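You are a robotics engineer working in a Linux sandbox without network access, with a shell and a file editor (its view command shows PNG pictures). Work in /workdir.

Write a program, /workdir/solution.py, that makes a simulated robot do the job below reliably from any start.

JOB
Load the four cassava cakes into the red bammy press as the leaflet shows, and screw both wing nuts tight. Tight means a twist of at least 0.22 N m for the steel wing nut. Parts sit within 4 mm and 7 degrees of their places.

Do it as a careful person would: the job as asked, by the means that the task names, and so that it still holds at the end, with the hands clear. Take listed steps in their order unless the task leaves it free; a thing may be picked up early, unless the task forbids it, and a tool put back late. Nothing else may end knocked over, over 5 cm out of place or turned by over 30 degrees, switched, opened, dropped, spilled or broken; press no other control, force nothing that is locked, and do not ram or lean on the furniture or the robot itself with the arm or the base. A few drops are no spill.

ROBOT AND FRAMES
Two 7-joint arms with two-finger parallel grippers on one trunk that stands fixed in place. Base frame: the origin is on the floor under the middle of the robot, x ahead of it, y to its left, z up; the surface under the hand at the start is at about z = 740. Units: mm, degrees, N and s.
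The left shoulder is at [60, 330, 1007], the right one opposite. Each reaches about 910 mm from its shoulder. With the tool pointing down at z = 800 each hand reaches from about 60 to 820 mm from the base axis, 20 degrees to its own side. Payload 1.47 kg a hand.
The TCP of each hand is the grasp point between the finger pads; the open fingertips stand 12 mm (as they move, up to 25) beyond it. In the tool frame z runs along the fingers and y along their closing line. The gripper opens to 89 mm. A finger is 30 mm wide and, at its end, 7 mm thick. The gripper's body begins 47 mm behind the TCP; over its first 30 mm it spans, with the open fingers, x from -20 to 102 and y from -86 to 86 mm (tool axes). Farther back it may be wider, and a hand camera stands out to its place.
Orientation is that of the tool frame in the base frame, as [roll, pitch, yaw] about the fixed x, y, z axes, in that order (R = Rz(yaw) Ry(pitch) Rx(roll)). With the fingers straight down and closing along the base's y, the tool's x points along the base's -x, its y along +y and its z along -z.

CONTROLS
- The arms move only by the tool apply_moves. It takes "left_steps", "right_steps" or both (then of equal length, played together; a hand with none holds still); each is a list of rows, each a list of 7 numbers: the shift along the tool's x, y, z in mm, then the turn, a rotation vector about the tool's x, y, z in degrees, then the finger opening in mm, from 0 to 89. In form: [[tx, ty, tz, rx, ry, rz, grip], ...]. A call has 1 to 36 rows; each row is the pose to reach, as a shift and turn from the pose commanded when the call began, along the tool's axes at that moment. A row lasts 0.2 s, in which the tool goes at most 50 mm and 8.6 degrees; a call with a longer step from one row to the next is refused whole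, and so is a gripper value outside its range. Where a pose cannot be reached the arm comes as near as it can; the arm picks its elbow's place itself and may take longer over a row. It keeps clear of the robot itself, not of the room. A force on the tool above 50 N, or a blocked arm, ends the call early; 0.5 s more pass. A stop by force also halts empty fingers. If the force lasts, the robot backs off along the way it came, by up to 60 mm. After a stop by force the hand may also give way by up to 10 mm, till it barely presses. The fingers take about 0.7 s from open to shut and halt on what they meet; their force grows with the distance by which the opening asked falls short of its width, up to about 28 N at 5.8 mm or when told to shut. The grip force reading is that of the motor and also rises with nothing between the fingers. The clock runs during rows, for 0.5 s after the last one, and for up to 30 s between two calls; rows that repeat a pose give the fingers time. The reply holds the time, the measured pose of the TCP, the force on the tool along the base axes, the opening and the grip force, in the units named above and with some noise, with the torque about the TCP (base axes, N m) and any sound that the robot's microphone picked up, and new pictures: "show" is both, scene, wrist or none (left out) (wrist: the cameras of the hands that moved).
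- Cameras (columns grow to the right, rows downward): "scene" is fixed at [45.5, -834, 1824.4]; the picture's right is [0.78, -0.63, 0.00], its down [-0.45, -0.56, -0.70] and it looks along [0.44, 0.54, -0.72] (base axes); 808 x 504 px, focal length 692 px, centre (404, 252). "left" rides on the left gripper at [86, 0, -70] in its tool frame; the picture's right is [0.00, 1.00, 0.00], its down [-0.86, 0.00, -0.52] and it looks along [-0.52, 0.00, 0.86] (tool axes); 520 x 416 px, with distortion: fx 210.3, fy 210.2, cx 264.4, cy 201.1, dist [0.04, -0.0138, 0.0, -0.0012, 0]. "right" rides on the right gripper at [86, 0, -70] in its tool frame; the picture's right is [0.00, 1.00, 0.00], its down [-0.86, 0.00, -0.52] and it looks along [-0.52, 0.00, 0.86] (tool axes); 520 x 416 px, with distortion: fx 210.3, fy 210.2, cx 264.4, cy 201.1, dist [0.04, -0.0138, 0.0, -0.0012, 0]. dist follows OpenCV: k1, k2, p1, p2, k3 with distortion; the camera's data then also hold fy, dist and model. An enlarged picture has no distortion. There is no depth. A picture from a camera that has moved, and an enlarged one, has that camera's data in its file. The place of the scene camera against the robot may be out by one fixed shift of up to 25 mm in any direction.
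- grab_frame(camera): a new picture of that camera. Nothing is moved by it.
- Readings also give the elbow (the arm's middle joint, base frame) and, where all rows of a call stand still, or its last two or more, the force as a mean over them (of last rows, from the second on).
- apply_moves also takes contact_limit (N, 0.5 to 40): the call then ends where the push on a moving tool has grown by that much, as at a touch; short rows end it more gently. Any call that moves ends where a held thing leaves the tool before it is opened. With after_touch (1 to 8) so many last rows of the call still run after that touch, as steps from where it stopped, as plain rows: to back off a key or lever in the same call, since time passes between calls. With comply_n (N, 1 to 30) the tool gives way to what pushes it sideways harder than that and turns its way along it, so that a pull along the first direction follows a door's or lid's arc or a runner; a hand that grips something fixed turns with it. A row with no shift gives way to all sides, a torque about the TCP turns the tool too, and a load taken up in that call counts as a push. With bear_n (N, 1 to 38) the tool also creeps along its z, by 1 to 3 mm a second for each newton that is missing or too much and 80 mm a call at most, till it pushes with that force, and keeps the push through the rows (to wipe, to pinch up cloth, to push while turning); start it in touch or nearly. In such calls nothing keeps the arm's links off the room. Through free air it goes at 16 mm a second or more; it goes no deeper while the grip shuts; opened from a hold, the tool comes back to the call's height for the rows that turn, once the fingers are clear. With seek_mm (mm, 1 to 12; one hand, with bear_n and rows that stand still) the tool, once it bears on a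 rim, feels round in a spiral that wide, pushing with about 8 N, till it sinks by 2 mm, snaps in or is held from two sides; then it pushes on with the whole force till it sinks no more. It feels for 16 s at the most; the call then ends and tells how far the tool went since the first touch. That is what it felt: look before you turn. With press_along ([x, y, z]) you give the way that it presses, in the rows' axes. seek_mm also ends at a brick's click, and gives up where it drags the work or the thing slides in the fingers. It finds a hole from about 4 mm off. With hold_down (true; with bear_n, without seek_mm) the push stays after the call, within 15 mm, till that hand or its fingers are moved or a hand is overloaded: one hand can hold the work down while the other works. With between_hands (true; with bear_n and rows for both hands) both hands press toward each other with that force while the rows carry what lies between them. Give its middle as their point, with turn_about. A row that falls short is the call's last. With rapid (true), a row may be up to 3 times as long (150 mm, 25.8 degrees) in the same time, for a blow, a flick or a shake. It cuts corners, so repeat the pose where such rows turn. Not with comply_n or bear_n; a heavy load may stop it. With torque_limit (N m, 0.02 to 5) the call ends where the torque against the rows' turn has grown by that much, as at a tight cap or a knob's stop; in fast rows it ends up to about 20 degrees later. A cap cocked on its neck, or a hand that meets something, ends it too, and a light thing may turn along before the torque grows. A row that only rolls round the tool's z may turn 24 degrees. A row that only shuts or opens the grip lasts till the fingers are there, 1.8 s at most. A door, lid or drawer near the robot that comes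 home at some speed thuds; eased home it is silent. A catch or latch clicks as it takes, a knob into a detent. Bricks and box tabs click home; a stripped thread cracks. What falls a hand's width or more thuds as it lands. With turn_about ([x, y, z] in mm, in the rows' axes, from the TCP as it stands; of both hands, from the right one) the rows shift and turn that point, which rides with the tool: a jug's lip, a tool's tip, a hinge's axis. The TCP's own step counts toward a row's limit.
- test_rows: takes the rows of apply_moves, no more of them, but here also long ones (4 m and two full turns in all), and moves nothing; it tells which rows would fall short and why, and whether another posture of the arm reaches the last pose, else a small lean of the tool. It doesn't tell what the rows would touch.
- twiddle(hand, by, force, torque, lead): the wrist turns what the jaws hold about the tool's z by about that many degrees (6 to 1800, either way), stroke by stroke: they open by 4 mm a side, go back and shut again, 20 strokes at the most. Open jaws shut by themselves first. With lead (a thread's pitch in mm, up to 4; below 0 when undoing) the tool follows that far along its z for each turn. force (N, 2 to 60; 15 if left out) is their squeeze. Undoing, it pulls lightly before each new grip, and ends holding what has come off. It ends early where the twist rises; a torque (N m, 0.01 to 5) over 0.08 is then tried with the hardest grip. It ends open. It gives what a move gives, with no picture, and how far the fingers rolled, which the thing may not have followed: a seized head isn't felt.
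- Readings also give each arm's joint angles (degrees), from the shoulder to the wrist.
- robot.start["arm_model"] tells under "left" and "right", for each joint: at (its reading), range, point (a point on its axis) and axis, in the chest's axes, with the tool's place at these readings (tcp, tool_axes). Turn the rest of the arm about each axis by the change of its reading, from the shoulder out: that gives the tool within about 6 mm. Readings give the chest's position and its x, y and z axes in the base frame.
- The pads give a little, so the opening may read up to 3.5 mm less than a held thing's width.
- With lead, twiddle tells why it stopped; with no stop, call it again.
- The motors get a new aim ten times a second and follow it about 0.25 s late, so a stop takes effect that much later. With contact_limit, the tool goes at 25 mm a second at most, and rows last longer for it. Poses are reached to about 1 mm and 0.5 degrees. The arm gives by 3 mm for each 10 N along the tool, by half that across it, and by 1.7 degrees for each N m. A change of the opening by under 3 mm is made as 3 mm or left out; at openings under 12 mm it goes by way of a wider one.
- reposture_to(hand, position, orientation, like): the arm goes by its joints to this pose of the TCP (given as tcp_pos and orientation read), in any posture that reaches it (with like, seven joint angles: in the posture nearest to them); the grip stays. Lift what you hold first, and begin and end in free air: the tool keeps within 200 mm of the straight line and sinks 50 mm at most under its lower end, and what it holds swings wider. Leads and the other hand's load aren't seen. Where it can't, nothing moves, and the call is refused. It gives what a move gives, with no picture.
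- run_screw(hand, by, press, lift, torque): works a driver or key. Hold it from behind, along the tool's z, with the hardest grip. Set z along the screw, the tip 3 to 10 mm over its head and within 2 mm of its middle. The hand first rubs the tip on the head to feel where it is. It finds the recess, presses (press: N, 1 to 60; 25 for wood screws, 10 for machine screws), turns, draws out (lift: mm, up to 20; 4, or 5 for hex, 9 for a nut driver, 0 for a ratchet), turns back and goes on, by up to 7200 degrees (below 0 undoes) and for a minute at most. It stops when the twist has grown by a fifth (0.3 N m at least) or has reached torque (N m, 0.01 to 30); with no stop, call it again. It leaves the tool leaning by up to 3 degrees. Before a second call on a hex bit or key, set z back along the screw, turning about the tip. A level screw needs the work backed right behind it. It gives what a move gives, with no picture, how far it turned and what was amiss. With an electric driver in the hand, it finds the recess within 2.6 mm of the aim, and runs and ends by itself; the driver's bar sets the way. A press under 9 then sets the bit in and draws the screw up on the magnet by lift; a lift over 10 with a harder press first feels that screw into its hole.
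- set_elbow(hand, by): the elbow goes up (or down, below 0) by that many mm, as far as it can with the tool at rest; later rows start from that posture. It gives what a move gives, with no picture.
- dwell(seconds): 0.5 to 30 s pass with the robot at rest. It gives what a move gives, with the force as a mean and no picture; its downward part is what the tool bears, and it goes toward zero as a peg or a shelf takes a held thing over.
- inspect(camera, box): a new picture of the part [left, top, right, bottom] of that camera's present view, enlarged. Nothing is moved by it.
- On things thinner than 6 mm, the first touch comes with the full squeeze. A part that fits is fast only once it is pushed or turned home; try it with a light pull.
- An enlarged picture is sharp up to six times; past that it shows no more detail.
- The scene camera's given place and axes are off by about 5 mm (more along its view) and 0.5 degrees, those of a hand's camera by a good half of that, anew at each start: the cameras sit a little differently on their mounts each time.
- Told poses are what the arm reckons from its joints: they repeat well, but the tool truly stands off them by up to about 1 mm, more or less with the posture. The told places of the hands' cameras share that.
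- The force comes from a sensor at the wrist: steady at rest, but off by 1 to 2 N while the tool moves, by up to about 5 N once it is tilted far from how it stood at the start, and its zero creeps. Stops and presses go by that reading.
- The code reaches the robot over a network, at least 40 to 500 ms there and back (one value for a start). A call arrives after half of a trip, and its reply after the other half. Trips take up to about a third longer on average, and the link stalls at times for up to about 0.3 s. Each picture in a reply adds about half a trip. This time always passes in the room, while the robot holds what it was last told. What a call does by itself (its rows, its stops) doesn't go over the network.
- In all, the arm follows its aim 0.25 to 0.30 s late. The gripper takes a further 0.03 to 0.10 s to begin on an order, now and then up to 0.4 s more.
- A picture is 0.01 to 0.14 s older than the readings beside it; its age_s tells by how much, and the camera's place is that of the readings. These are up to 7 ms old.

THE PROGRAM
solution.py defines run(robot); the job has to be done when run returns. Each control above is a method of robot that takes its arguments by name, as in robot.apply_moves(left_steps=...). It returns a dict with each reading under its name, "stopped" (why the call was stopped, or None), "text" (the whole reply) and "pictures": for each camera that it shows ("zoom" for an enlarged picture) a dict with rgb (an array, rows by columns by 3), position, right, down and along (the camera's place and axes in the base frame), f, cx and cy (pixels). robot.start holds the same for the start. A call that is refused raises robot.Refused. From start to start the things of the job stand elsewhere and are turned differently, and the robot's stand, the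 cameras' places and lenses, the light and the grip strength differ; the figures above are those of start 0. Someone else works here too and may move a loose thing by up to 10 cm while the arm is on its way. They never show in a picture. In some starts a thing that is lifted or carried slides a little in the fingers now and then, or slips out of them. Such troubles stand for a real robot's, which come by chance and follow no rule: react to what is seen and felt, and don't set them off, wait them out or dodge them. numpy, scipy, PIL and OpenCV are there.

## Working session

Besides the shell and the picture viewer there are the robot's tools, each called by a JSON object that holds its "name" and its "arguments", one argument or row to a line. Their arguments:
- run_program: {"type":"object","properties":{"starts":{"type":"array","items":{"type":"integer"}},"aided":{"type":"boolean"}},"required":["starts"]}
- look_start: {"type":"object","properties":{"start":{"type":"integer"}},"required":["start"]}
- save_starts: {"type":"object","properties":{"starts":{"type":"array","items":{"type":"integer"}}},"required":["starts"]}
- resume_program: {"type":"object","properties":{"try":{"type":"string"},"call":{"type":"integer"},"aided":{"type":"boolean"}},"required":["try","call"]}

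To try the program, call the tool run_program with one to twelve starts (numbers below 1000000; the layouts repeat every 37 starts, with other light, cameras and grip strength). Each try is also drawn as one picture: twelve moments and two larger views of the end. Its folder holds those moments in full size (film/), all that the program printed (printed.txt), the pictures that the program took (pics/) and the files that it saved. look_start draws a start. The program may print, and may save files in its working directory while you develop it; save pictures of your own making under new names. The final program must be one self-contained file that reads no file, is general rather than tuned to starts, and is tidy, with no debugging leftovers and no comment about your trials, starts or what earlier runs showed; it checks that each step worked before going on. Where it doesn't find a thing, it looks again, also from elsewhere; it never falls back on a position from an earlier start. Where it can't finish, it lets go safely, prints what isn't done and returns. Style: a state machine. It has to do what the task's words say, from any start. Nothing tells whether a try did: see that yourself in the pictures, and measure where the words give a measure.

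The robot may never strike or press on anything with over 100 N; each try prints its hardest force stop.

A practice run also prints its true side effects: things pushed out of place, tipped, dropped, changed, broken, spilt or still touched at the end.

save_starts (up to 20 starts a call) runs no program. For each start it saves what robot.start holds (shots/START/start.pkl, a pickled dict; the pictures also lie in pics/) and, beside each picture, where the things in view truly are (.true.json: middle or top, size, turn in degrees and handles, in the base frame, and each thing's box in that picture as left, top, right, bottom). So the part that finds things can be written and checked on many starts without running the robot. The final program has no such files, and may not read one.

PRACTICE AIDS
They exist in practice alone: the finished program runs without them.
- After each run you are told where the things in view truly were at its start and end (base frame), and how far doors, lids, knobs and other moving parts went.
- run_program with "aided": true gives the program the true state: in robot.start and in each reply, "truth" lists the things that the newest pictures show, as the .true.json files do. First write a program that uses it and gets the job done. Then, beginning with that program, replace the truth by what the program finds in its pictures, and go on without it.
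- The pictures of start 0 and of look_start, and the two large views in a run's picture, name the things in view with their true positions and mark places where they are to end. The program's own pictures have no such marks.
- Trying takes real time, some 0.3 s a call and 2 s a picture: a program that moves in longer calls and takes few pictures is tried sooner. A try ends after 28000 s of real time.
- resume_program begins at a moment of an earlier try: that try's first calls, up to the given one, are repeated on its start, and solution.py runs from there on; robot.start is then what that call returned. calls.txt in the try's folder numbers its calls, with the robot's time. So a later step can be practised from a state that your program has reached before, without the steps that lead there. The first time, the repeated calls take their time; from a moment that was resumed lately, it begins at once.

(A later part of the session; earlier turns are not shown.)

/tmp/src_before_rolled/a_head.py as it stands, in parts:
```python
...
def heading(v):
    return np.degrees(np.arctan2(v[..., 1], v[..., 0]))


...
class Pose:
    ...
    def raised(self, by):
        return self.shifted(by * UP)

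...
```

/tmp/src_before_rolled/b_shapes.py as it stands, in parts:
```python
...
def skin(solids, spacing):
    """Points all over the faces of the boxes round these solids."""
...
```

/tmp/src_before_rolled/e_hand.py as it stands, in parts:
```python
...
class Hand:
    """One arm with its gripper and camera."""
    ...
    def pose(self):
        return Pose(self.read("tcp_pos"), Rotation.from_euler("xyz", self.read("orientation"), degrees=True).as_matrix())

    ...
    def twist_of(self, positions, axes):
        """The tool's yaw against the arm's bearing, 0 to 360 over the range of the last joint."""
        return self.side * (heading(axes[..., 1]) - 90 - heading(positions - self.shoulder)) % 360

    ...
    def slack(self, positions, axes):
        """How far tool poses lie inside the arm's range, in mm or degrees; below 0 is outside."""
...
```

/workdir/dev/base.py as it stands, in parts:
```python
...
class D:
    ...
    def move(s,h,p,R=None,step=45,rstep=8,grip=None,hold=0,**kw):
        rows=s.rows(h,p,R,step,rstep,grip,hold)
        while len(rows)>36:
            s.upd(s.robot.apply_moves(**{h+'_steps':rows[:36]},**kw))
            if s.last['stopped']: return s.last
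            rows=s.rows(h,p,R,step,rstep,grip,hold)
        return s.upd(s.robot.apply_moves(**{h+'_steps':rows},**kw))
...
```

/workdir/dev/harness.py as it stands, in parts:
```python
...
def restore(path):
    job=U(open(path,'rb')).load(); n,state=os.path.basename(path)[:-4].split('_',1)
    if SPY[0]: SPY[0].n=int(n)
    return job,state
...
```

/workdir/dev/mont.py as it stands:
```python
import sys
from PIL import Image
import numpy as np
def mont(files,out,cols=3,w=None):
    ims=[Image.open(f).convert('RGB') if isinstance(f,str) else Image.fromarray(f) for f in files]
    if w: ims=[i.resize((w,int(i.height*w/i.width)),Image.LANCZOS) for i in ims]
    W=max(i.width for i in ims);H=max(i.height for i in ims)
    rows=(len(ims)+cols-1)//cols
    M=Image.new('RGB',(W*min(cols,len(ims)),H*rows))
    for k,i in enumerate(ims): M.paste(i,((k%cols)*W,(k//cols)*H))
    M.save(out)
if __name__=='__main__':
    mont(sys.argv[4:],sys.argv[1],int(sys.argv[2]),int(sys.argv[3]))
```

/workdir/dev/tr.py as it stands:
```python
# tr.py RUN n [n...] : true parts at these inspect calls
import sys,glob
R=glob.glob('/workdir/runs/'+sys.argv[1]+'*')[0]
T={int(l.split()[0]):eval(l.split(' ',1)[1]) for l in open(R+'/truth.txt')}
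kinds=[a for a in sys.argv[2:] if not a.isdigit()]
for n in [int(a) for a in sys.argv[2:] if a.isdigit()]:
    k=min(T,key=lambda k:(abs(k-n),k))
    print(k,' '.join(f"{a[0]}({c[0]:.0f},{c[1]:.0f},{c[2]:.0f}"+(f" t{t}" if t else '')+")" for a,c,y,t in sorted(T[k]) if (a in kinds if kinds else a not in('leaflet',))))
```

{"name": "run_program", "arguments": {
  "starts": [75,46,48,49,50,51],
  "aided": true
}}

```text
start 75: the program ran to its end; ended at 227 s after 90 calls; force stops 0; side effects: none; picture: runs/026_start75/film.png
truly, at the start (base frame, mm): press ring middle [460.0, 217.0, 758.0], turned 165.0 degrees; cassava cake middle [597.0, -437.0, 755.0], turned -111.0 degrees; wooden plunger middle [801.0, 112.0, 760.0], turned 154.0 degrees; press ring middle [640.0, 84.0, 758.0], turned -92.0 degrees; cassava cake middle [568.0, -512.0, 755.0], turned -111.0 degrees; wooden plunger middle [546.0, 30.0, 760.0], turned -106.0 degrees; press ring middle [723.0, 225.0, 758.0], turned -168.0 degrees; cassava cake middle [671.0, -466.0, 755.0], turned -111.0 degrees; wooden plunger middle [746.0, -169.0, 760.0], turned -75.0 degrees; press ring middle [538.0, 150.0, 758.0], turned 148.0 degrees; cassava cake middle [643.0, -540.0, 755.0], turned -111.0 degrees; wooden plunger middle [786.0, -303.0, 760.0], turned -119.0 degrees; press bar middle [487.0, -240.0, 749.0], turned 83.0 degrees; steel wing nut middle [750.0, 64.0, 749.0], turned -83.0 degrees; steel wing nut middle [725.0, -348.0, 751.0], turned -85.0 degrees
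truly, at the end (base frame, mm): press ring middle [460.0, 217.0, 758.0], turned 165.0 degrees; cassava cake middle [597.0, -437.0, 755.0], turned -111.0 degrees; wooden plunger middle [801.0, 112.0, 760.0], turned 154.0 degrees; press ring middle [640.0, 84.0, 758.0], turned -92.0 degrees; cassava cake middle [568.0, -512.0, 755.0], turned -111.0 degrees; wooden plunger middle [546.0, 30.0, 760.0], turned -106.0 degrees; press ring middle [723.0, 225.0, 758.0], turned -168.0 degrees; cassava cake middle [671.0, -466.0, 755.0], turned -111.0 degrees; wooden plunger middle [746.0, -169.0, 760.0], turned -75.0 degrees; press ring middle [538.0, 150.0, 758.0], turned 148.0 degrees; cassava cake middle [643.0, -540.0, 755.0], turned -111.0 degrees; wooden plunger middle [786.0, -303.0, 760.0], turned -119.0 degrees; press bar middle [487.0, -240.0, 749.0], turned 83.0 degrees; steel wing nut middle [664.0, 12.0, 859.0], turned -50.0 degrees; steel wing nut middle [664.0, -294.0, 858.0], turned -71.0 degrees; leaflet middle [949.0, -127.0, 873.0], turned -87.0 degrees
Step 'fetch' did not work out: the fingers missed the nut
left []
real 234 164 calls 90

start 46: the program ran to its end; ended at 230 s after 94 calls; force stops 0; side effects: none; picture: runs/026_start46/film.png
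truly, at the start (base frame, mm): press ring middle [556.0, 304.0, 758.0], turned 85.0 degrees; cassava cake middle [576.0, -426.0, 755.0], turned -66.0 degrees; wooden plunger middle [508.0, 120.0, 760.0], turned -107.0 degrees; press ring middle [608.0, 234.0, 758.0], turned 50.0 degrees; cassava cake middle [609.0, -499.0, 755.0], turned -66.0 degrees; wooden plunger middle [726.0, -59.0, 760.0], turned -106.0 degrees; press ring middle [668.0, 298.0, 758.0], turned 38.0 degrees; cassava cake middle [649.0, -393.0, 755.0], turned -66.0 degrees; wooden plunger middle [520.0, -227.0, 760.0], turned 120.0 degrees; press ring middle [704.0, 78.0, 758.0], turned -157.0 degrees; cassava cake middle [682.0, -466.0, 755.0], turned -66.0 degrees; wooden plunger middle [704.0, -230.0, 760.0], turned -95.0 degrees; press bar middle [441.0, -100.0, 749.0], turned 74.0 degrees; steel wing nut middle [683.0, 210.0, 749.0], turned -55.0 degrees; steel wing nut middle [749.0, -318.0, 749.0], turned 107.0 degrees
truly, at the end (base frame, mm): press ring middle [556.0, 304.0, 758.0], turned 85.0 degrees; cassava cake middle [576.0, -426.0, 755.0], turned -66.0 degrees; wooden plunger middle [508.0, 120.0, 760.0], turned -107.0 degrees; press ring middle [608.0, 234.0, 758.0], turned 50.0 degrees; cassava cake middle [609.0, -499.0, 755.0], turned -66.0 degrees; wooden plunger middle [726.0, -59.0, 760.0], turned -106.0 degrees; press ring middle [668.0, 298.0, 758.0], turned 38.0 degrees; cassava cake middle [649.0, -393.0, 755.0], turned -66.0 degrees; wooden plunger middle [520.0, -227.0, 760.0], turned 120.0 degrees; press ring middle [704.0, 78.0, 758.0], turned -157.0 degrees; cassava cake middle [682.0, -466.0, 755.0], turned -66.0 degrees; wooden plunger middle [704.0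, -230.0, 760.0], turned -95.0 degrees; press bar middle [441.0, -100.0, 749.0], turned 74.0 degrees; steel wing nut middle [628.0, -259.0, 858.0], turned -90.0 degrees; steel wing nut middle [628.0, 47.0, 859.0], turned 179.0 degrees; leaflet middle [929.0, -90.0, 873.0], turned -91.0 degrees
left []
real 244 164 calls 94

start 48: the program ran to its end; ended at 261 s after 112 calls; force stops 0; side effects: none; picture: runs/026_start48/film.png
truly, at the start (base frame, mm): press ring middle [431.0, 262.0, 758.0], turned 8.0 degrees; cassava cake middle [558.0, -381.0, 755.0], turned -114.0 degrees; wooden plunger middle [799.0, 136.0, 760.0], turned 165.0 degrees; press ring middle [591.0, 166.0, 758.0], turned 109.0 degrees; cassava cake middle [526.0, -454.0, 755.0], turned -114.0 degrees; wooden plunger middle [685.0, -72.0, 760.0], turned -90.0 degrees; press ring middle [372.0, 52.0, 758.0], turned -40.0 degrees; cassava cake middle [632.0, -413.0, 755.0], turned -114.0 degrees; wooden plunger middle [681.0, -204.0, 760.0], turned -52.0 degrees; press ring middle [707.0, 74.0, 758.0], turned -95.0 degrees; cassava cake middle [599.0, -486.0, 755.0], turned -114.0 degrees; wooden plunger middle [663.0, -262.0, 760.0], turned -70.0 degrees; press bar middle [388.0, -177.0, 749.0], turned -59.0 degrees; steel wing nut middle [514.0, -105.0, 749.0], turned -6.0 degrees; steel wing nut middle [740.0, -351.0, 751.0], turned -80.0 degrees; blue enamel tray middle [579.0, -433.0, 746.0], turned -114.0 degrees
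truly, at the end (base frame, mm): press ring middle [431.0, 262.0, 758.0], turned 8.0 degrees; cassava cake middle [558.0, -381.0, 755.0], turned -114.0 degrees; wooden plunger middle [799.0, 136.0, 760.0], turned 165.0 degrees; press ring middle [591.0, 166.0, 758.0], turned 109.0 degrees; cassava cake middle [526.0, -454.0, 755.0], turned -114.0 degrees; wooden plunger middle [685.0, -72.0, 760.0], turned -90.0 degrees; press ring middle [372.0, 52.0, 758.0], turned -40.0 degrees; cassava cake middle [632.0, -413.0, 755.0], turned -114.0 degrees; wooden plunger middle [681.0, -204.0, 760.0], turned -52.0 degrees; press ring middle [707.0, 74.0, 758.0], turned -95.0 degrees; cassava cake middle [599.0, -486.0, 755.0], turned -114.0 degrees; wooden plunger middle [663.0, -262.0, 760.0], turned -70.0 degrees; press bar middle [388.0, -177.0, 749.0], turned -59.0 degrees; steel wing nut middle [593.0, 12.0, 859.0], turned 40.0 degrees; steel wing nut middle [593.0, -294.0, 858.0], turned -60.0 degrees; leaflet middle [894.0, -140.0, 873.0], turned -91.0 degrees
Step 'fetch' did not work out: the fingers met something on their way to the nut
Step 'fetch' did not work out: the fingers met something on their way to the nut
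Step 'fetch' did not work out: the fingers missed the nut
Step 'fetch' did not work out: the fingers missed the nut
left []
real 265 181 calls 112

start 49: the program ran to its end; ended at 356 s after 143 calls; force stops 0; side effects: none; picture: runs/026_start49/film.png
truly, at the start (base frame, mm): press ring middle [463.0, 174.0, 758.0], turned 41.0 degrees; cassava cake middle [529.0, -509.0, 755.0], turned -109.0 degrees; wooden plunger middle [664.0, -49.0, 760.0], turned -81.0 degrees; press ring middle [441.0, 62.0, 758.0], turned -56.0 degrees; cassava cake middle [504.0, -585.0, 755.0], turned -109.0 degrees; wooden plunger middle [675.0, -151.0, 760.0], turned -62.0 degrees; press ring middle [666.0, 145.0, 758.0], turned -111.0 degrees; cassava cake middle [605.0, -534.0, 755.0], turned -109.0 degrees; wooden plunger middle [721.0, -240.0, 760.0], turned -70.0 degrees; press ring middle [626.0, 40.0, 758.0], turned -43.0 degrees; cassava cake middle [579.0, -610.0, 755.0], turned -109.0 degrees; wooden plunger middle [669.0, -313.0, 760.0], turned -78.0 degrees; press bar middle [465.0, -233.0, 749.0], turned -100.0 degrees; steel wing nut middle [717.0, -4.0, 749.0], turned 65.0 degrees; steel wing nut middle [718.0, -396.0, 751.0], turned -82.0 degrees
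truly, at the end (base frame, mm): press ring middle [463.0, 174.0, 758.0], turned 41.0 degrees; cassava cake middle [529.0, -509.0, 755.0], turned -109.0 degrees; wooden plunger middle [664.0, -49.0, 760.0], turned -81.0 degrees; press ring middle [441.0, 62.0, 758.0], turned -56.0 degrees; cassava cake middle [504.0, -585.0, 755.0], turned -109.0 degrees; wooden plunger middle [675.0, -151.0, 760.0], turned -62.0 degrees; press ring middle [666.0, 145.0, 758.0], turned -111.0 degrees; cassava cake middle [605.0, -534.0, 755.0], turned -109.0 degrees; wooden plunger middle [721.0, -240.0, 760.0], turned -70.0 degrees; press ring middle [626.0, 40.0, 758.0], turned -43.0 degrees; cassava cake middle [579.0, -610.0, 755.0], turned -109.0 degrees; wooden plunger middle [669.0, -313.0, 760.0], turned -78.0 degrees; press bar middle [465.0, -233.0, 749.0], turned -100.0 degrees; steel wing nut middle [593.0, -365.0, 858.0], turned 150.0 degrees; steel wing nut middle [593.0, -59.0, 859.0], turned -41.0 degrees; blue enamel tray middle [554.0, -559.0, 746.0], turned -109.0 degrees
Step 'fetch' did not work out: the fingers missed the nut
Step 'carry' did not work out: the right arm has no free way
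Step 'carry' did not work out: the right arm has no free way
Step 'carry' did not work out: the right arm has no free way
Step 'carry' did not work out: the right arm has no free way
Step 'carry' did not work out: the right arm has no free way
Step 'fetch' did not work out: the fingers missed the nut
Step 'fetch' did not work out: the fingers missed the nut
Step 'carry' did not work out: stopped in row 31 (right hand): the held thing left the tool; the commanded pose is now the measured one
left []
real 346 257 calls 143

start 50: the program ran to its end; ended at 228 s after 90 calls; force stops 0; side effects: none; picture: runs/026_start50/film.png
truly, at the start (base frame, mm): press ring middle [553.0, 128.0, 758.0], turned 90.0 degrees; cassava cake middle [695.0, -472.0, 755.0], turned -73.0 degrees; wooden plunger middle [764.0, 28.0, 760.0], turned 131.0 degrees; press ring middle [707.0, 274.0, 758.0], turned 65.0 degrees; cassava cake middle [718.0, -549.0, 755.0], turned -73.0 degrees; wooden plunger middle [748.0, 179.0, 760.0], turned 32.0 degrees; press ring middle [611.0, 208.0, 758.0], turned 18.0 degrees; cassava cake middle [771.0, -449.0, 755.0], turned -73.0 degrees; wooden plunger middle [781.0, -100.0, 760.0], turned -74.0 degrees; press ring middle [677.0, 69.0, 758.0], turned 77.0 degrees; cassava cake middle [795.0, -525.0, 755.0], turned -73.0 degrees; wooden plunger middle [743.0, -236.0, 760.0], turned -112.0 degrees; press bar middle [532.0, -153.0, 749.0], turned -89.0 degrees; steel wing nut middle [854.0, 146.0, 749.0], turned 38.0 degrees; steel wing nut middle [779.0, -326.0, 751.0], turned -90.0 degrees
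truly, at the end (base frame, mm): press ring middle [553.0, 128.0, 758.0], turned 90.0 degrees; cassava cake middle [695.0, -472.0, 755.0], turned -73.0 degrees; wooden plunger middle [764.0, 28.0, 760.0], turned 131.0 degrees; press ring middle [707.0, 274.0, 758.0], turned 65.0 degrees; cassava cake middle [718.0, -549.0, 755.0], turned -73.0 degrees; wooden plunger middle [748.0, 179.0, 760.0], turned 32.0 degrees; press ring middle [611.0, 208.0, 758.0], turned 18.0 degrees; cassava cake middle [771.0, -449.0, 755.0], turned -73.0 degrees; wooden plunger middle [781.0, -100.0, 760.0], turned -74.0 degrees; press ring middle [677.0, 69.0, 758.0], turned 77.0 degrees; cassava cake middle [795.0, -525.0, 755.0], turned -73.0 degrees; wooden plunger middle [743.0, -236.0, 760.0], turned -112.0 degrees; press bar middle [532.0, -153.0, 749.0], turned -89.0 degrees; steel wing nut middle [664.0, 12.0, 859.0], turned -41.0 degrees; steel wing nut middle [664.0, -294.0, 858.0], turned -90.0 degrees; leaflet middle [961.0, -139.0, 873.0], turned -90.0 degrees
left []
real 231 166 calls 90

start 51: the program ran to its end; ended at 292 s after 117 calls; force stops 0; side effects: none; picture: runs/026_start51/film.png
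truly, at the start (base frame, mm): press ring middle [713.0, 216.0, 758.0], turned -165.0 degrees; cassava cake middle [570.0, -549.0, 755.0], turned -73.0 degrees; wooden plunger middle [536.0, 49.0, 760.0], turned 29.0 degrees; press ring middle [402.0, 27.0, 758.0], turned 123.0 degrees; cassava cake middle [593.0, -625.0, 755.0], turned -73.0 degrees; wooden plunger middle [667.0, -91.0, 760.0], turned -104.0 degrees; press ring middle [554.0, 149.0, 758.0], turned -126.0 degrees; cassava cake middle [647.0, -526.0, 755.0], turned -73.0 degrees; wooden plunger middle [700.0, -243.0, 760.0], turned -60.0 degrees; press ring middle [702.0, 23.0, 758.0], turned -84.0 degrees; cassava cake middle [670.0, -602.0, 755.0], turned -73.0 degrees; wooden plunger middle [676.0, -334.0, 760.0], turned -121.0 degrees; press bar middle [439.0, -228.0, 749.0], turned 65.0 degrees; steel wing nut middle [768.0, 100.0, 749.0], turned 128.0 degrees; steel wing nut middle [495.0, -471.0, 749.0], turned -128.0 degrees
truly, at the end (base frame, mm): press ring middle [713.0, 216.0, 758.0], turned -165.0 degrees; cassava cake middle [570.0, -549.0, 755.0], turned -73.0 degrees; wooden plunger middle [536.0, 49.0, 760.0], turned 29.0 degrees; press ring middle [402.0, 27.0, 758.0], turned 123.0 degrees; cassava cake middle [593.0, -625.0, 755.0], turned -73.0 degrees; wooden plunger middle [667.0, -91.0, 760.0], turned -104.0 degrees; press ring middle [554.0, 149.0, 758.0], turned -126.0 degrees; cassava cake middle [647.0, -526.0, 755.0], turned -73.0 degrees; wooden plunger middle [700.0, -243.0, 760.0], turned -60.0 degrees; press ring middle [702.0, 23.0, 758.0], turned -84.0 degrees; cassava cake middle [670.0, -602.0, 755.0], turned -73.0 degrees; wooden plunger middle [676.0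, -334.0, 760.0], turned -121.0 degrees; press bar middle [439.0, -228.0, 749.0], turned 65.0 degrees; steel wing nut middle [593.0, -59.0, 859.0], turned -30.0 degrees; steel wing nut middle [593.0, -365.0, 858.0], turned -130.0 degrees; blue enamel tray middle [620.0, -576.0, 746.0], turned -73.0 degrees
Step 'carry' did not work out: stopped in row 4 (left hand): the held thing left the tool; the commanded pose is now the measured one
left []
real 298 210 calls 117
```

```bash
cd /workdir && dev/sm.sh 026
```

```text
== /workdir/runs/026_start46
untangle untangle 
36 missing [] 
36 nut lN c60 [683 210 748] 92 t10 58 held@43:0.89,[-2, -1, 1],22.2 @45 set down: left 0.6; 
48 nut r0 c2 [364 73 751 ] 0 t0 0 
64 nut rN c75 [747 -318 748] 88 t5 58 held@71:0.9,[0, 0, 2],36.9 @73 set down: left 0.7; 
76 nut r1 c10 [452 -527 751 ] 0 t0 0 untangle
== /workdir/runs/026_start48
untangle untangle 
34 missing [] 
34 nut r0 c13 [739 -350 751 ] 0 t0 0 
51 nut rN c163 [513 -105 749] 93 t20 55 @55 TROUBLE the fingers met something on their way to the nut; 
57 nut lN c147 [513 -105 748] 92 t0 59 @62 TROUBLE the fingers met something on their way to the nut; 
64 nut rN c236 [514 -105 749 ] 92 t20 47 @70 TROUBLE the fingers missed the nut; SEARCH@72 slot@74:nut1,0.0 
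74 missing [] 
74 nut lN c118 [509 -102 749] 91 t5 59 held@82:0.82,[-1, -1, 2],29.3 @84 set down: left 0.5; 
87 nut r1 c0 [448 -48 751 ] 0 t0 0 @93 TROUBLE the fingers missed the nut; SEARCH@95 slot@97:nut1,0.0 
97 missing [] 
97 nut r1 c0 [431 -119 751 ] 0 t0 0
== /workdir/runs/026_start49
untangle untangle 
35 missing [] 
35 nut r1 c10 [718 -395 751 ] 0 t0 0 
52 nut lN c170 [719 -2 748] 83 t10 59 pick@56:[-4, -3, 0] 
56 nut lN c82 [715 -5 749] 91 t20 11 @61 TROUBLE the fingers missed the nut; SEARCH@63 slot@65:nut0,0.0 
65 missing [] 
65 nut rN c94 [741 -98 749 ] 92 t5 5 @72 TROUBLE the right arm has no free way; @73 TROUBLE the right arm has no free way; @74 new goal (None, array([348.66, -59.05, 767.4 ]), 5); @74 TROUBLE the right arm has no free way; @75 new goal (None, array([348.66, -59.05, 767.4 ]), 5); @75 TROUBLE the right arm has no free way; @76 new goal (None, array([348.7 , -59.04, 767.42]), 5); @76 TROUBLE the right arm has no free way; 
82 nut rN c118 [743 -96 748 ] 89 t20 20 @88 TROUBLE the fingers missed the nut; SEARCH@90 slot@92:nut0,0.0 
92 missing [] 
92 nut rN c106 [736 -84 749 ] 92 t10 10 @98 TROUBLE the fingers missed the nut; SEARCH@100 slot@102:nut0,0.0 
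102 missing [] 
102 nut rN c113 [744 -89 748] 90 t10 10 @109 TROUBLE stopped in row 31 (right hand): the held thing left the tool; the commanded pose is now the measured o; SEARCH@111 slot@113:nut0,0.0 
113 missing [] 
113 nut rN c159 [408 -82 747] 122 t30 58 held@122:0.88,[-1, 0, 1],34.1 @124 set down: left -0.3; 
127 nut r0 c4 [357 -60 751 ] 0 t0 0
== /workdir/runs/026_start50
untangle untangle 
35 missing [] 
35 nut r0 c11 [778 -328 751 ] 0 t5 5 
48 nut lN c98 [856 145 749] 92 t45 15 held@58:0.91,[-1, -1, 1],121.2 @60 set down: left -0.0; 
63 nut lN c111 [400 -17 748] 91 t5 59 held@70:0.86,[-2, -1, 1],30.5 @72 set down: left 0.9; 
75 nut l1 c8 [400 -24 751 ] 0 t0 0
== /workdir/runs/026_start51
untangle untangle 
33 missing [] 
33 nut rN c53 [497 -471 749] 92 t5 58 held@41:0.86,[0, 0, 2],27.2 @43 set down: left -0.0; 
46 nut r0 c4 [418 -572 751 ] 0 t0 0 
61 nut lN c166 [771 102 749 ] 88 t10 61 held@69:0.9,[-2, -1, 1],36.2 @71 set down: left 0.4; 
74 nut l1 c3 [482 248 751 ] 0 t0 0 untangle pick@78:[0, 0, 0]False 
78 nut lN c127 [485 261 749] 89 t0 61 @85 TROUBLE stopped in row 4 (left hand): the held thing left the tool; the commanded pose is now the measured one; SEARCH@87 slot@89:nut1,0.0 
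89 missing [] 
89 nut lN c164 [498 272 749] 90 t5 59 held@97:0.84,[-3, -1, 0],31.6 @99 set down: left 0.5; 
102 nut l1 c3 [447 239 751 ] 0 t0 0
== /workdir/runs/026_start75
untangle untangle 
35 missing [] 
35 nut r1 c31 [724 -347 751 ] 0 t5 5 @41 TROUBLE the fingers missed the nut; SEARCH@43 slot@45:nut0,0.31 slot@45:nut1,0.0 
45 missing [] 
45 nut r0 c12 [784 -406 751 ] 0 t10 10 
60 nut lN c57 [749 63 748] 91 t10 58 held@69:0.89,[-1, -1, 2],19.9 @71 set down: left -0.1; 
74 nut l1 c10 [400 38 751 ] 0 t0 0
```

```bash
cd /workdir && python dev/tr.py 026_start50 58 62 66 70 nut; awk -F'[][]' '$2>=50 && $2<=82' runs/026_start49/log.txt | cut -c1-230; ls runs/026_start49/st
```

```text
58 n(394,-22,802 t121) n(664,-294,858)
63 n(399,-18,748 t90) n(664,-294,858)
65 n(399,-18,748 t90) n(664,-294,858)
70 n(394,-29,808 t31) n(664,-294,858)
[50] r apply 1  t124 [592.2, -60.2, 876.4] [179.3, -0.1, -130.1] F [-0.2, -0.3, -0.5] op 47.5 47.7 0.0 q [46, 32, -24, 92, 15, 60, 148] 
[51] r apply 9  t127 [592.6, -59.7, 936.0] [179.3, -0.1, -130.2] F [0.0, -0.1, -0.2] op 47.5 47.7 0.1 q [46, 28, -24, 86, 13, 68, 149] 
[51] == check real 142
[52] r inspect [182, 135, 342, 263]
[52] # in slot nut 1 0.93 135 [ 2.3   1.4  -0.54] lean 0.7
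[52] == choose real 143
[52] # move nut left None 170 [719.45  -2.25 748.96] 83 tilt 10 59
[52] == fetch real 143
[53] r apply 24  t133 [612.3, -468.0, 1030.1] [179.9, -0.2, 18.6] F [0.1, -0.5, -0.2] op 47.5 47.7 0.0 q [-2, 19, -14, 83, 5, 78, -36] 
[54] r apply 8  t135 [559.7, -580.4, 1057.0] [179.8, 0.2, 63.5] F [0.0, 0.1, -0.2] op 47.5 47.7 0.1 q [-16, 16, -13, 82, 4, 82, -92] 
[55] l apply 23  t141 [721.8, -1.6, 835.6] [-179.8, -9.9, -61.2] F [0.1, -0.6, -0.6] op 50.9 50.9 0.0 q [22, 60, 7, 49, 0, 63, -36] 
[56] l inspect [130, 104, 400, 320]
[56] # pick shift [-4.03 -2.82  0.  ] [-15.  16.   2.] gap 4.6
[56] == choose real 154
[56] # move nut left None 82 [715.47  -5.13 749.02] 91 tilt 20 11
[56] == fetch real 156
[57] l apply 8  t146 [720.4, -6.5, 840.2] [179.8, -20.3, -25.1] F [0.1, -0.6, -0.7] op 53.5 54.1 0.1 q [29, 48, -3, 74, 2, 38, 1] 
[58] l inspect [133, 127, 393, 335]
[58] # pick shift [-0.16 -0.17  0.  ] [ 1. -0. -0.] gap 4.4
[59] l apply 3  t149 [720.1, -8.1, 811.4] [179.9, -19.8, -25.3] F [0.0, -0.2, -0.3] op 53.5 54.1 0.1 q [29, 51, -3, 74, 2, 36, 1] 
[60] l apply 11 {'contact_limit': 6} t152 [720.2, -7.4, 770.1] [179.9, -19.7, -25.7] F [0.0, -0.6, -0.3] op 53.5 54.1 0.1 q [29, 55, -2, 73, 2, 32, 0] 
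[61] l apply 3  t153 [720.1, -7.4, 770.1] [179.9, -19.7, -25.7] F [-0.3, -0.6, -0.3] op 30.5 30.7 0.1 q [29, 55, -2, 73, 2, 32, 0] 
[61] # TROUBLE the fingers missed the nut
[61] == recover real 166
[62] l apply 1  t154 [720.2, -7.3, 770.1] [179.9, -19.7, -25.7] F [0.0, -0.5, -0.4] op 42.7 42.9 0.0 q [29, 55, -2, 73, 2, 32, 0] 
[63] l apply 8  t156 [719.9, -7.2, 839.5] [179.9, -19.7, -25.7] F [0.0, -0.6, -0.8] op 42.7 42.9 0.0 q [29, 49, -2, 73, 2, 38, 0] 
[63] == search real 168
[64] l apply 5  t158 [685.7, 9.9, 892.0] [-179.8, -10.3, -26.9] F [0.0, -0.5, -0.2] op 89.0 88.8 0.0 q [28, 43, -2, 70, 1, 56, 0] 
[65] l inspect [117, 46, 407, 278]
[65] # in slot nut 0 0.0 0 [0. 0. 0.] lean 0.0
[65] # missing []
[65] == choose real 172
[65] # move nut right None 94 [741.   -98.13 749.  ] 92 tilt 5 5
[65] == fetch real 174
[66] l apply 22  t168 [562.4, 580.1, 1057.6] [179.7, -0.1, -63.6] F [0.0, -0.5, -0.2] op 89.0 88.8 0.0 q [-20, 17, -9, 80, 3, 83, -92] 
[67] r apply 21  t173 [737.7, -92.7, 836.0] [179.9, 5.0, 152.7] F [0.1, -0.1, -0.1] op 50.9 50.4 0.0 q [17, 59, 8, 50, -11, 68, -128] 
[68] r inspect [118, 81, 398, 305]
[68] # pick shift [0.92 1.36 0.  ] [-0. -3.  0.] gap 12.0
[69] r apply 3  t175 [737.3, -92.0, 808.7] [180.0, 4.8, 153.2] F [0.1, -0.1, -0.4] op 50.9 50.4 0.0 q [17, 61, 8, 51, -11, 65, -128] 
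[70] r apply 2  t176 [738.6, -91.8, 807.6] [-180.0, 4.8, 152.6] F [-0.5, 0.3, -0.5] op 50.9 50.4 0.1 q [17, 61, 8, 50, -11, 66, -128] 
[71] r apply 11 {'contact_limit': 6} t179 [738.1, -91.3, 766.1] [-179.8, 5.3, 153.1] F [-0.2, 0.0, -0.2] op 50.9 50.4 0.1 q [17, 64, 7, 52, -12, 61, -128] 
[72] r apply 3  t180 [738.1, -91.1, 766.1] [-179.9, 5.3, 153.1] F [0.4, 0.3, 0.5] op 27.9 36.8 20.9 q [17, 64, 7, 52, -12, 61, -128] 
[72] == carry real 189
[72] # TROUBLE the right arm has no free way
[72] == recover real 190
[73] r apply 6  t183 [738.1, -91.2, 797.9] [-179.9, 5.3, 153.2] F [0.5, -0.5, -0.4] op 27.9 36.8 21.2 q [17, 62, 8, 52, -12, 64, -128] 
[73] == carry real 192
[73] # TROUBLE the right arm has no free way
[73] == recover real 193
[74] r apply 6  t186 [737.8, -91.8, 829.8] [-179.9, 5.3, 153.2] F [-0.1, 0.0, -0.5] op 27.9 36.8 20.9 q [17, 60, 8, 50, -12, 68, -128] 
[74] # new goal (None, array([348.66, -59.05, 767.4 ]), 5)
[74] == carry real 195
[74] # TROUBLE the right arm has no free way
[74] == recover real 196
[75] r apply 6  t188 [737.8, -91.7, 861.9] [-179.9, 5.3, 153.2] F [-0.1, -0.4, -0.8] op 27.9 36.8 20.9 q [17, 59, 8, 46, -12, 72, -129] 
[75] # new goal (None, array([348.66, -59.05, 767.4 ]), 5)
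[75] == carry real 198
[75] # TROUBLE the right arm has no free way
[75] == recover real 198
[76] r apply 6  t190 [738.0, -92.1, 893.1] [-179.8, 5.2, 153.2] F [0.3, 0.3, -0.7] op 27.9 36.8 20.3 q [17, 59, 8, 41, -12, 78, -129] 
[76] # new goal (None, array([348.7 , -59.04, 767.42]), 5)
[76] == carry real 200
[76] # TROUBLE the right arm has no free way
[76] == recover real 201
[77] r apply 6  t193 [737.6, -92.1, 925.2] [-179.8, 5.2, 153.2] F [0.3, -0.3, -0.5] op 27.9 36.8 20.6 q [18, 62, 8, 30, -11, 85, -130] 
[77] == let_go real 203
[78] r apply 36 {'contact_limit': 3} t200 [737.8, -91.4, 818.1] [-179.8, 5.3, 153.2] F [0.5, -0.3, -0.3] op 27.9 36.8 20.9 q [17, 60, 9, 50, -12, 67, -128] 
[79] r apply 17 {'contact_limit': 3} t204 [738.0, -92.3, 768.5] [-179.8, 5.3, 153.1] F [0.2, -0.3, 0.1] op 27.9 36.8 20.5 q [16, 64, 8, 52, -13, 61, -127] 
[79] == release real 215
[80] r apply 1  t206 [738.0, -92.2, 768.6] [-179.8, 5.3, 153.2] F [0.3, 0.2, 0.0] op 44.9 45.1 0.0 q [16, 64, 8, 52, -13, 61, -127] 
[81] r apply 9  t208 [737.9, -92.2, 828.9] [-179.8, 5.3, 153.2] F [0.3, 0.3, -0.3] op 44.9 45.1 0.2 q [16, 60, 9, 50, -13, 68, -128] 
[81] == check real 217
[82] r inspect [109, 79, 409, 319]
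[82] == choose real 219
[82] # move nut right None 118 [743.02 -96.06 748.9 ] 89 tilt 20 20
[82] == fetch real 223
000_survey.pkl
035_choose.pkl
035_fetch.pkl
042_carry.pkl
043_set_in.pkl
049_release.pkl
051_check.pkl
052_choose.pkl
052_fetch.pkl
056_choose.pkl
056_fetch.pkl
061_recover.pkl
063_search.pkl
065_choose.pkl
065_fetch.pkl
072_carry.pkl
072_recover.pkl
073_carry.pkl
073_recover.pkl
074_carry.pkl
074_recover.pkl
075_carry.pkl
075_recover.pkl
076_carry.pkl
076_recover.pkl
077_let_go.pkl
079_release.pkl
081_check.pkl
082_choose.pkl
082_fetch.pkl
088_recover.pkl
090_search.pkl
092_choose.pkl
092_fetch.pkl
098_recover.pkl
100_search.pkl
102_choose.pkl
102_fetch.pkl
108_carry.pkl
109_recover.pkl
111_search.pkl
113_choose.pkl
113_fetch.pkl
120_carry.pkl
121_set_down.pkl
124_release.pkl
126_check.pkl
127_choose.pkl
127_fetch.pkl
133_carry.pkl
134_set_in.pkl
140_release.pkl
142_check.pkl
143_choose.pkl
143_screw.pkl
```

```bash
cd /workdir && cat > /tmp/t10.py <<'E'
import sys; sys.path.insert(0,'/workdir/dev')
from lib import *
import lib
job,state=harness.restore('runs/026_start49/st/072_carry.pkl')
h=job.move.hand; m=job.move
print(h.pose.p, h.twist, m.place.p, h.twist_of(m.place.p,m.place.R), 180-m.place.lean, heading(m.place.R[:,1])-90)
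goal=m.place.raised(50)
print('slack',h.slack(h.pose.p,h.pose.R),h.slack(goal.p,goal.R), [h.slack(goal.p+z*UP,goal.R).round(1) for z in range(0,300,30)],[h.slack(h.pose.p+z*UP,h.pose.R).round(1) for z in range(0,300,30)])
old=Hand.slack
rec=[]
def sl(self,p,R):
    r=old(self,p,R)
    if p.ndim==2: rec.append((p[:,2].max(),r.min(),r.argmin(),len(r)))
    return r
Hand.slack=sl
og=Hand.gaps
def gp(self,*a,**k):
    ar,ab=og(self,*a,**k); print('  z',rec[-1],'gaps',ar.min().round(1),ab.min().round(1)); return ar,ab
Hand.gaps=gp
try: h.way(h.pose,goal,37,job.held(skin(m.part.shape.solids,12)))
except Trouble as t: print(t)
print(sorted(rec,key=lambda r:-r[1])[:10])
E
python /tmp/t10.py 2>&1 | tail -40
```

```text
  z (np.float64(826.1), np.float64(7.1954297276465695), np.int64(0), 19) gaps -6.0 56.7
  z (np.float64(850.1), np.float64(4.454578535938026), np.int64(0), 16) gaps -2.9 81.3
  z (np.float64(862.1), np.float64(2.7488732378976692), np.int64(0), 17) gaps -4.4 92.7
  z (np.float64(862.1), np.float64(2.7488732378976692), np.int64(0), 14) gaps -4.3 93.3
  z (np.float64(886.1), np.float64(-1.3240255861544483), np.int64(0), 14) gaps -1.2 117.3
  z (np.float64(838.1), np.float64(5.937292514565456), np.int64(0), 19) gaps -5.5 69.3
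  z (np.float64(850.1), np.float64(4.454578535938026), np.int64(0), 17) gaps -5.6 80.7
  z (np.float64(874.1), np.float64(0.821991311256852), np.int64(0), 15) gaps -5.5 105.3
  z (np.float64(874.1), np.float64(0.821991311256852), np.int64(0), 14) gaps -4.3 105.3
  z (np.float64(850.1), np.float64(4.454578535938026), np.int64(0), 16) gaps -3.3 81.3
  z (np.float64(862.1), np.float64(2.7488732378976692), np.int64(0), 16) gaps -5.6 93.3
  z (np.float64(886.1), np.float64(-1.3240255861544483), np.int64(0), 14) gaps -1.2 117.3
  z (np.float64(838.1), np.float64(5.937292514565456), np.int64(0), 19) gaps -6.8 68.7
  z (np.float64(862.1), np.float64(2.7488732378976692), np.int64(0), 16) gaps 2.5 93.3
  z (np.float64(874.1), np.float64(0.821991311256852), np.int64(0), 17) gaps -5.1 104.7
  z (np.float64(874.1), np.float64(0.821991311256852), np.int64(0), 14) gaps -4.9 105.3
  z (np.float64(850.1), np.float64(4.454578535938026), np.int64(0), 19) gaps -3.0 81.3
  z (np.float64(862.1), np.float64(2.7488732378976692), np.int64(0), 17) gaps -4.8 92.7
  z (np.float64(886.1), np.float64(-1.3240255861544483), np.int64(0), 15) gaps -2.1 117.3
  z (np.float64(886.1), np.float64(-1.3240255861544483), np.int64(0), 14) gaps -0.4 117.3
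  z (np.float64(862.1), np.float64(2.7488732378976692), np.int64(0), 16) gaps 4.3 93.3
  z (np.float64(874.1), np.float64(0.821991311256852), np.int64(0), 16) gaps -3.4 105.3
  z (np.float64(850.1), np.float64(4.454578535938026), np.int64(0), 19) gaps -3.7 80.7
  z (np.float64(874.1), np.float64(0.821991311256852), np.int64(0), 16) gaps 3.3 105.3
  z (np.float64(886.1), np.float64(-1.3240255861544483), np.int64(0), 17) gaps -1.9 116.7
  z (np.float64(886.1), np.float64(-1.3240255861544483), np.int64(0), 14) gaps -1.2 117.3
  z (np.float64(862.1), np.float64(2.7488732378976692), np.int64(0), 19) gaps 0.2 93.3
  z (np.float64(874.1), np.float64(0.821991311256852), np.int64(0), 17) gaps -3.1 104.7
  z (np.float64(874.1), np.float64(0.821991311256852), np.int64(0), 16) gaps 4.4 105.3
  z (np.float64(886.1), np.float64(-1.3240255861544483), np.int64(0), 16) gaps -1.0 117.3
  z (np.float64(862.1), np.float64(2.7488732378976692), np.int64(0), 19) gaps 0.2 92.7
  z (np.float64(886.1), np.float64(-1.3240255861544483), np.int64(0), 16) gaps 4.3 117.3
  z (np.float64(874.1), np.float64(0.821991311256852), np.int64(0), 19) gaps 0.4 105.3
  z (np.float64(886.1), np.float64(-1.3240255861544483), np.int64(0), 17) gaps -1.8 116.7
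  z (np.float64(886.1), np.float64(-1.3240255861544483), np.int64(0), 16) gaps 4.4 117.3
  z (np.float64(874.1), np.float64(0.821991311256852), np.int64(0), 19) gaps 0.3 104.7
  z (np.float64(886.1), np.float64(-1.3240255861544483), np.int64(0), 19) gaps 0.7 117.3
  z (np.float64(886.1), np.float64(-1.3240255861544483), np.int64(0), 19) gaps 0.5 116.7
the right arm has no free way
[(np.float64(817.2799321530634), np.float64(10.078650081825344), np.int64(0), 14), (np.float64(817.2799321530634), np.float64(10.078650081825344), np.int64(0), 14), (np.float64(817.2799321530634), np.float64(10.078650081825344), np.int64(0), 15), (np.float64(817.2799321530634), np.float64(10.078650081825344), np.int64(0), 14), (np.float64(817.2799321530634), np.float64(10.078650081825344), np.int64(0), 17), (np.float64(817.2799321530634), np.float64(10.078650081825344), np.int64(0), 14), (np.float64(817.2799321530634), np.float64(10.078650081825344), np.int64(0), 16), (np.float64(817.2799321530634), np.float64(10.078650081825344), np.int64(0), 16), (np.float64(817.2799321530634), np.float64(10.078650081825344), np.int64(0), 17), (np.float64(817.2799321530634), np.float64(10.078650081825344), np.int64(0), 16)]
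```

```bash
cd /workdir && cat /tmp/t3.py; python /tmp/t3.py 026; awk -F'[][]' '$2>=83 && $2<=110' runs/026_start49/log.txt | cut -c1-200; python dev/tr.py 026_start49 85 92 95 102 104 113 nut
```

```text
import re,glob,sys
for R in sorted(glob.glob('/workdir/runs/'+sys.argv[1]+'*')):
    L=open(R+'/log.txt').read().splitlines()
    T={int(l.split()[0]):eval(l.split(' ',1)[1]) for l in open(R+'/truth.txt')}
    def nuts(k,p): 
        c=[(c,y,t) for a,c,y,t in T[k] if a=='nut']
        return min(c,key=lambda q:abs(q[0][0]-p[0])+abs(q[0][1]-p[1])) if c else None
    for i,l in enumerate(L):
        if 'TROUBLE' in l and ('missed' in l or 'left the' in l):
            j=max(k for k in range(i) if "'contact_limit': 6" in L[k])
            n=int(L[j][1:L[j].index(']')]); m=re.search(r't\d+ (\[.*?\]) (\[.*?\]) F (\[.*?\]) op (\S+) (\S+) (\S+)',L[j]); m2=re.search(r't\d+ (\[.*?\]) (\[.*?\]) F (\[.*?\]) op (\S+) (\S+) (\S+)',L[j+1])
            p=eval(m[1]); k0=max(k for k in T if k<n); k1=min([k for k in T if k>n] or [k0])
            print(R[-2:],n,'miss' if 'missed' in l else 'left'+re.search(r'row (\d+)',l)[1],'tcp',m[1],m[2],'w',float(m[4])-14,'->',m2[1][-7:],m2[3],m2[5],m2[6],'|',nuts(k0,p),nuts(k1,p))
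48 69 miss tcp [510.8, -106.3, 769.8] [180.0, -19.8, 133.6] w 34.8 ->  769.9] [0.2, 0.0, -0.3] 25.5 0.1 | ([514.0, -105.0, 749.0], -6.0, 90) ([510.0, -102.0, 748.0], -50.0, 90)
48 92 miss tcp [448.1, -48.0, 768.0] [-179.9, -0.3, 121.7] w 39.5 ->  767.9] [0.2, 0.1, 0.2] 30.4 0.0 | ([448.0, -48.0, 751.0], 32.0, 0) ([431.0, -119.0, 751.0], 37.0, 0)
49 60 miss tcp [720.2, -7.4, 770.1] [179.9, -19.7, -25.7] w 39.5 ->  770.1] [-0.3, -0.6, -0.3] 30.7 0.1 | ([717.0, -4.0, 749.0], 65.0, 90) ([742.0, -97.0, 748.0], 98.0, 90)
49 87 miss tcp [748.4, -95.6, 768.8] [180.0, -19.9, -24.7] w 36.9 ->  768.9] [0.3, 0.2, -0.2] 28.0 0.1 | ([743.0, -97.0, 748.0], 100.0, 90) ([736.0, -84.0, 748.0], 136.0, 90)
49 97 miss tcp [739.4, -80.8, 767.1] [-179.9, 9.9, -98.4] w 36.9 ->  767.3] [0.5, -0.6, 0.7] 27.5 0.3 | ([736.0, -84.0, 748.0], 136.0, 90) ([744.0, -89.0, 748.0], 117.0, 90)
49 107 left31 tcp [746.7, -89.7, 766.9] [-180.0, -10.1, 62.3] w 36.9 ->  767.7] [0.4, 0.1, 0.5] 36.8 21.6 | ([744.0, -89.0, 748.0], 117.0, 90) ([593.0, -59.0, 859.0], -41.0, 0)
51 83 left4 tcp [485.9, 268.8, 764.7] [179.7, 0.0, 109.8] w 36.9 ->  765.1] [-0.1, -0.2, 0.0] 36.9 19.6 | ([484.0, 261.0, 748.0], 165.0, 90) ([497.0, 271.0, 748.0], 163.0, 90)
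75 40 miss tcp [725.2, -349.7, 768.7] [-179.9, 5.3, -84.6] w 18.0 ->  768.8] [0.0, 0.3, 0.2] 9.5 0.0 | ([725.0, -348.0, 751.0], -85.0, 0) ([785.0, -406.0, 751.0], -83.0, 0)
[83] r apply 26  t219 [726.2, -102.3, 837.3] [-179.8, -15.5, 7.5] F [-0.1, 0.1, 0.4] op 50.9 51.2 0.0 q [34, 45, -20, 80, 16, 42, 4] 
[84] r apply 6  t221 [748.2, -95.0, 838.6] [-180.0, -19.9, -24.2] F [0.4, 0.1, 0.0] op 50.9 51.2 0.1 q [42, 54, -32, 69, 14, 48, 41] 
[85] r inspect [135, 127, 395, 335]
[85] # pick shift [ 0.81 -0.37  0.  ] [-1.  1. -0.] gap 9.6
[86] r apply 3  t223 [749.2, -96.1, 809.8] [-179.9, -19.9, -24.6] F [0.4, 0.1, -0.2] op 50.9 51.2 0.0 q [42, 57, -31, 70, 14, 45, 42] 
[87] r apply 11 {'contact_limit': 6} t226 [748.4, -95.6, 768.8] [180.0, -19.9, -24.7] F [0.2, 0.0, -0.2] op 50.9 51.2 0.1 q [41, 61, -30, 70, 15, 41, 43] 
[88] r apply 3  t228 [748.4, -95.6, 768.9] [-179.9, -20.0, -24.7] F [0.3, 0.2, -0.2] op 27.9 28.0 0.1 q [41, 61, -30, 70, 15, 41, 43] 
[88] # TROUBLE the fingers missed the nut
[88] == recover real 236
[89] r apply 1  t228 [748.4, -95.5, 768.9] [-179.9, -20.0, -24.7] F [0.3, 0.2, -0.3] op 40.0 40.0 0.1 q [41, 61, -30, 70, 15, 41, 43] 
[90] r apply 8  t231 [748.3, -95.9, 838.9] [-179.9, -20.0, -24.7] F [0.4, 0.2, -0.1] op 40.0 40.0 0.0 q [42, 54, -31, 69, 13, 48, 42] 
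[90] == search real 238
[91] r apply 5  t233 [712.3, -83.6, 891.6] [179.9, -9.9, -20.9] F [0.0, -0.3, 0.4] op 89.0 88.3 0.0 q [40, 48, -30, 66, 17, 63, 35] 
[92] r inspect [117, 46, 407, 278]
[92] # in slot nut 0 0.0 0 [0. 0. 0.] lean 0.0
[92] # missing []
[92] == choose real 243
[92] # move nut right None 106 [736.19 -84.41 749.  ] 92 tilt 10 10
[92] == fetch real 246
[93] r apply 15  t243 [740.1, -79.7, 837.2] [-180.0, 10.0, -99.4] F [0.4, 0.0, -0.1] op 50.9 50.4 0.0 q [30, 63, -31, 47, 38, 72, 104] 
[94] r inspect [116, 53, 416, 293]
[94] # pick shift [-0.4  -0.36  0.  ] [ 2. -1.  1.] gap 4.4
[95] r apply 3  t247 [739.6, -81.1, 808.2] [-179.9, 9.9, -98.9] F [0.5, 0.1, -0.1] op 50.9 50.4 0.1 q [31, 64, -30, 50, 39, 69, 102] 
[96] r apply 2  t248 [739.1, -80.5, 809.1] [-179.8, 10.0, -98.9] F [0.5, 0.3, 0.1] op 50.9 50.4 0.0 q [31, 64, -30, 50, 39, 69, 102] 
[97] r apply 11 {'contact_limit': 6} t251 [739.4, -80.8, 767.1] [-179.9, 9.9, -98.4] F [0.2, 0.1, -0.1] op 50.9 50.4 0.0 q [31, 68, -29, 50, 39, 65, 101] 
[98] r apply 3  t252 [739.5, -80.9, 767.3] [179.7, 10.2, -98.5] F [0.5, -0.6, 0.7] op 27.9 27.5 0.3 q [30, 68, -29, 50, 40, 66, 101] 
[98] # TROUBLE the fingers missed the nut
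[98] == recover real 259
[99] r apply 1  t253 [739.2, -80.8, 767.0] [179.7, 10.2, -98.5] F [0.4, -0.2, -0.1] op 39.9 39.7 0.1 q [30, 68, -29, 50, 40, 66, 101] 
[100] r apply 8  t255 [739.3, -80.5, 837.1] [179.7, 10.2, -98.5] F [0.2, 0.3, -0.4] op 39.9 39.7 0.1 q [30, 63, -29, 47, 37, 73, 104] 
[100] == search real 261
[101] r apply 6  t258 [726.8, -100.1, 894.3] [-179.6, 9.7, -120.1] F [0.3, 0.5, -0.1] op 89.0 88.8 0.1 q [38, 53, -39, 61, 39, 70, 121] 
[102] r inspect [118, 47, 408, 279]
[102] # in slot nut 0 0.0 0 [0. 0. 0.] lean 0.0
[102] # missing []
[102] == choose real 264
[102] # move nut right None 113 [744.18 -89.06 748.93] 90 tilt 10 10
[102] == fetch real 268
[103] r apply 24  t269 [696.8, -107.8, 849.1] [-179.8, -6.1, 24.7] F [0.3, -0.2, 0.1] op 50.9 50.9 0.0 q [30, 44, -17, 77, 15, 56, -14] 
[104] r apply 7  t271 [746.3, -91.2, 836.3] [-180.0, -10.1, 61.8] F [0.3, -0.2, 0.0] op 50.9 50.4 0.0 q [20, 57, -5, 55, 13, 62, -50] 
[105] r inspect [124, 102, 394, 318]
[105] # pick shift [0.31 0.32 0.  ] [-1.  0.  0.] gap 1.4
[106] r apply 3  t273 [746.6, -89.7, 808.7] [-179.9, -9.6, 62.3] F [0.7, -0.2, -0.5] op 50.9 50.9 0.0 q [20, 59, -5, 55, 13, 60, -50] 
[107] r apply 11 {'contact_limit': 6} t276 [746.7, -89.7, 766.9] [-180.0, -10.1, 62.3] F [0.3, 0.4, 0.0] op 50.9 50.4 0.0 q [20, 62, -4, 56, 13, 55, -51] 
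[108] r apply 3  t278 [747.3, -90.0, 767.7] [-180.0, -10.1, 62.3] F [0.4, 0.1, 0.5] op 27.9 36.8 21.6 q [20, 62, -4, 56, 13, 55, -51] 
[108] == carry real 281
[109] r apply 31  t286 [353.2, -59.3, 818.1] [-179.9, -10.0, 152.1] F [0.4, -0.1, 0.0] op 27.9 27.5 0.0 q [26, 4, 13, 139, 12, 42, -123] stopped in row 31 (right hand): the held thing left the tool; t
[109] # TROUBLE stopped in row 31 (right hand): the held thing left the tool; the commanded pose is now the measured one
[109] == recover real 289
[110] r apply 1  t287 [353.1, -59.4, 818.3] [-179.9, -10.0, 152.1] F [0.4, 0.1, 0.1] op 39.9 39.7 0.0 q [26, 4, 13, 139, 12, 42, -123] 
85 n(593,-59,859) n(743,-97,748 t90)
92 n(593,-59,859) n(736,-84,748 t90)
94 n(593,-59,859) n(736,-84,748 t90)
102 n(593,-59,859) n(744,-89,748 t90)
105 n(593,-59,859) n(744,-89,748 t90)
113 n(408,-83,748 t122) n(593,-59,859)
```

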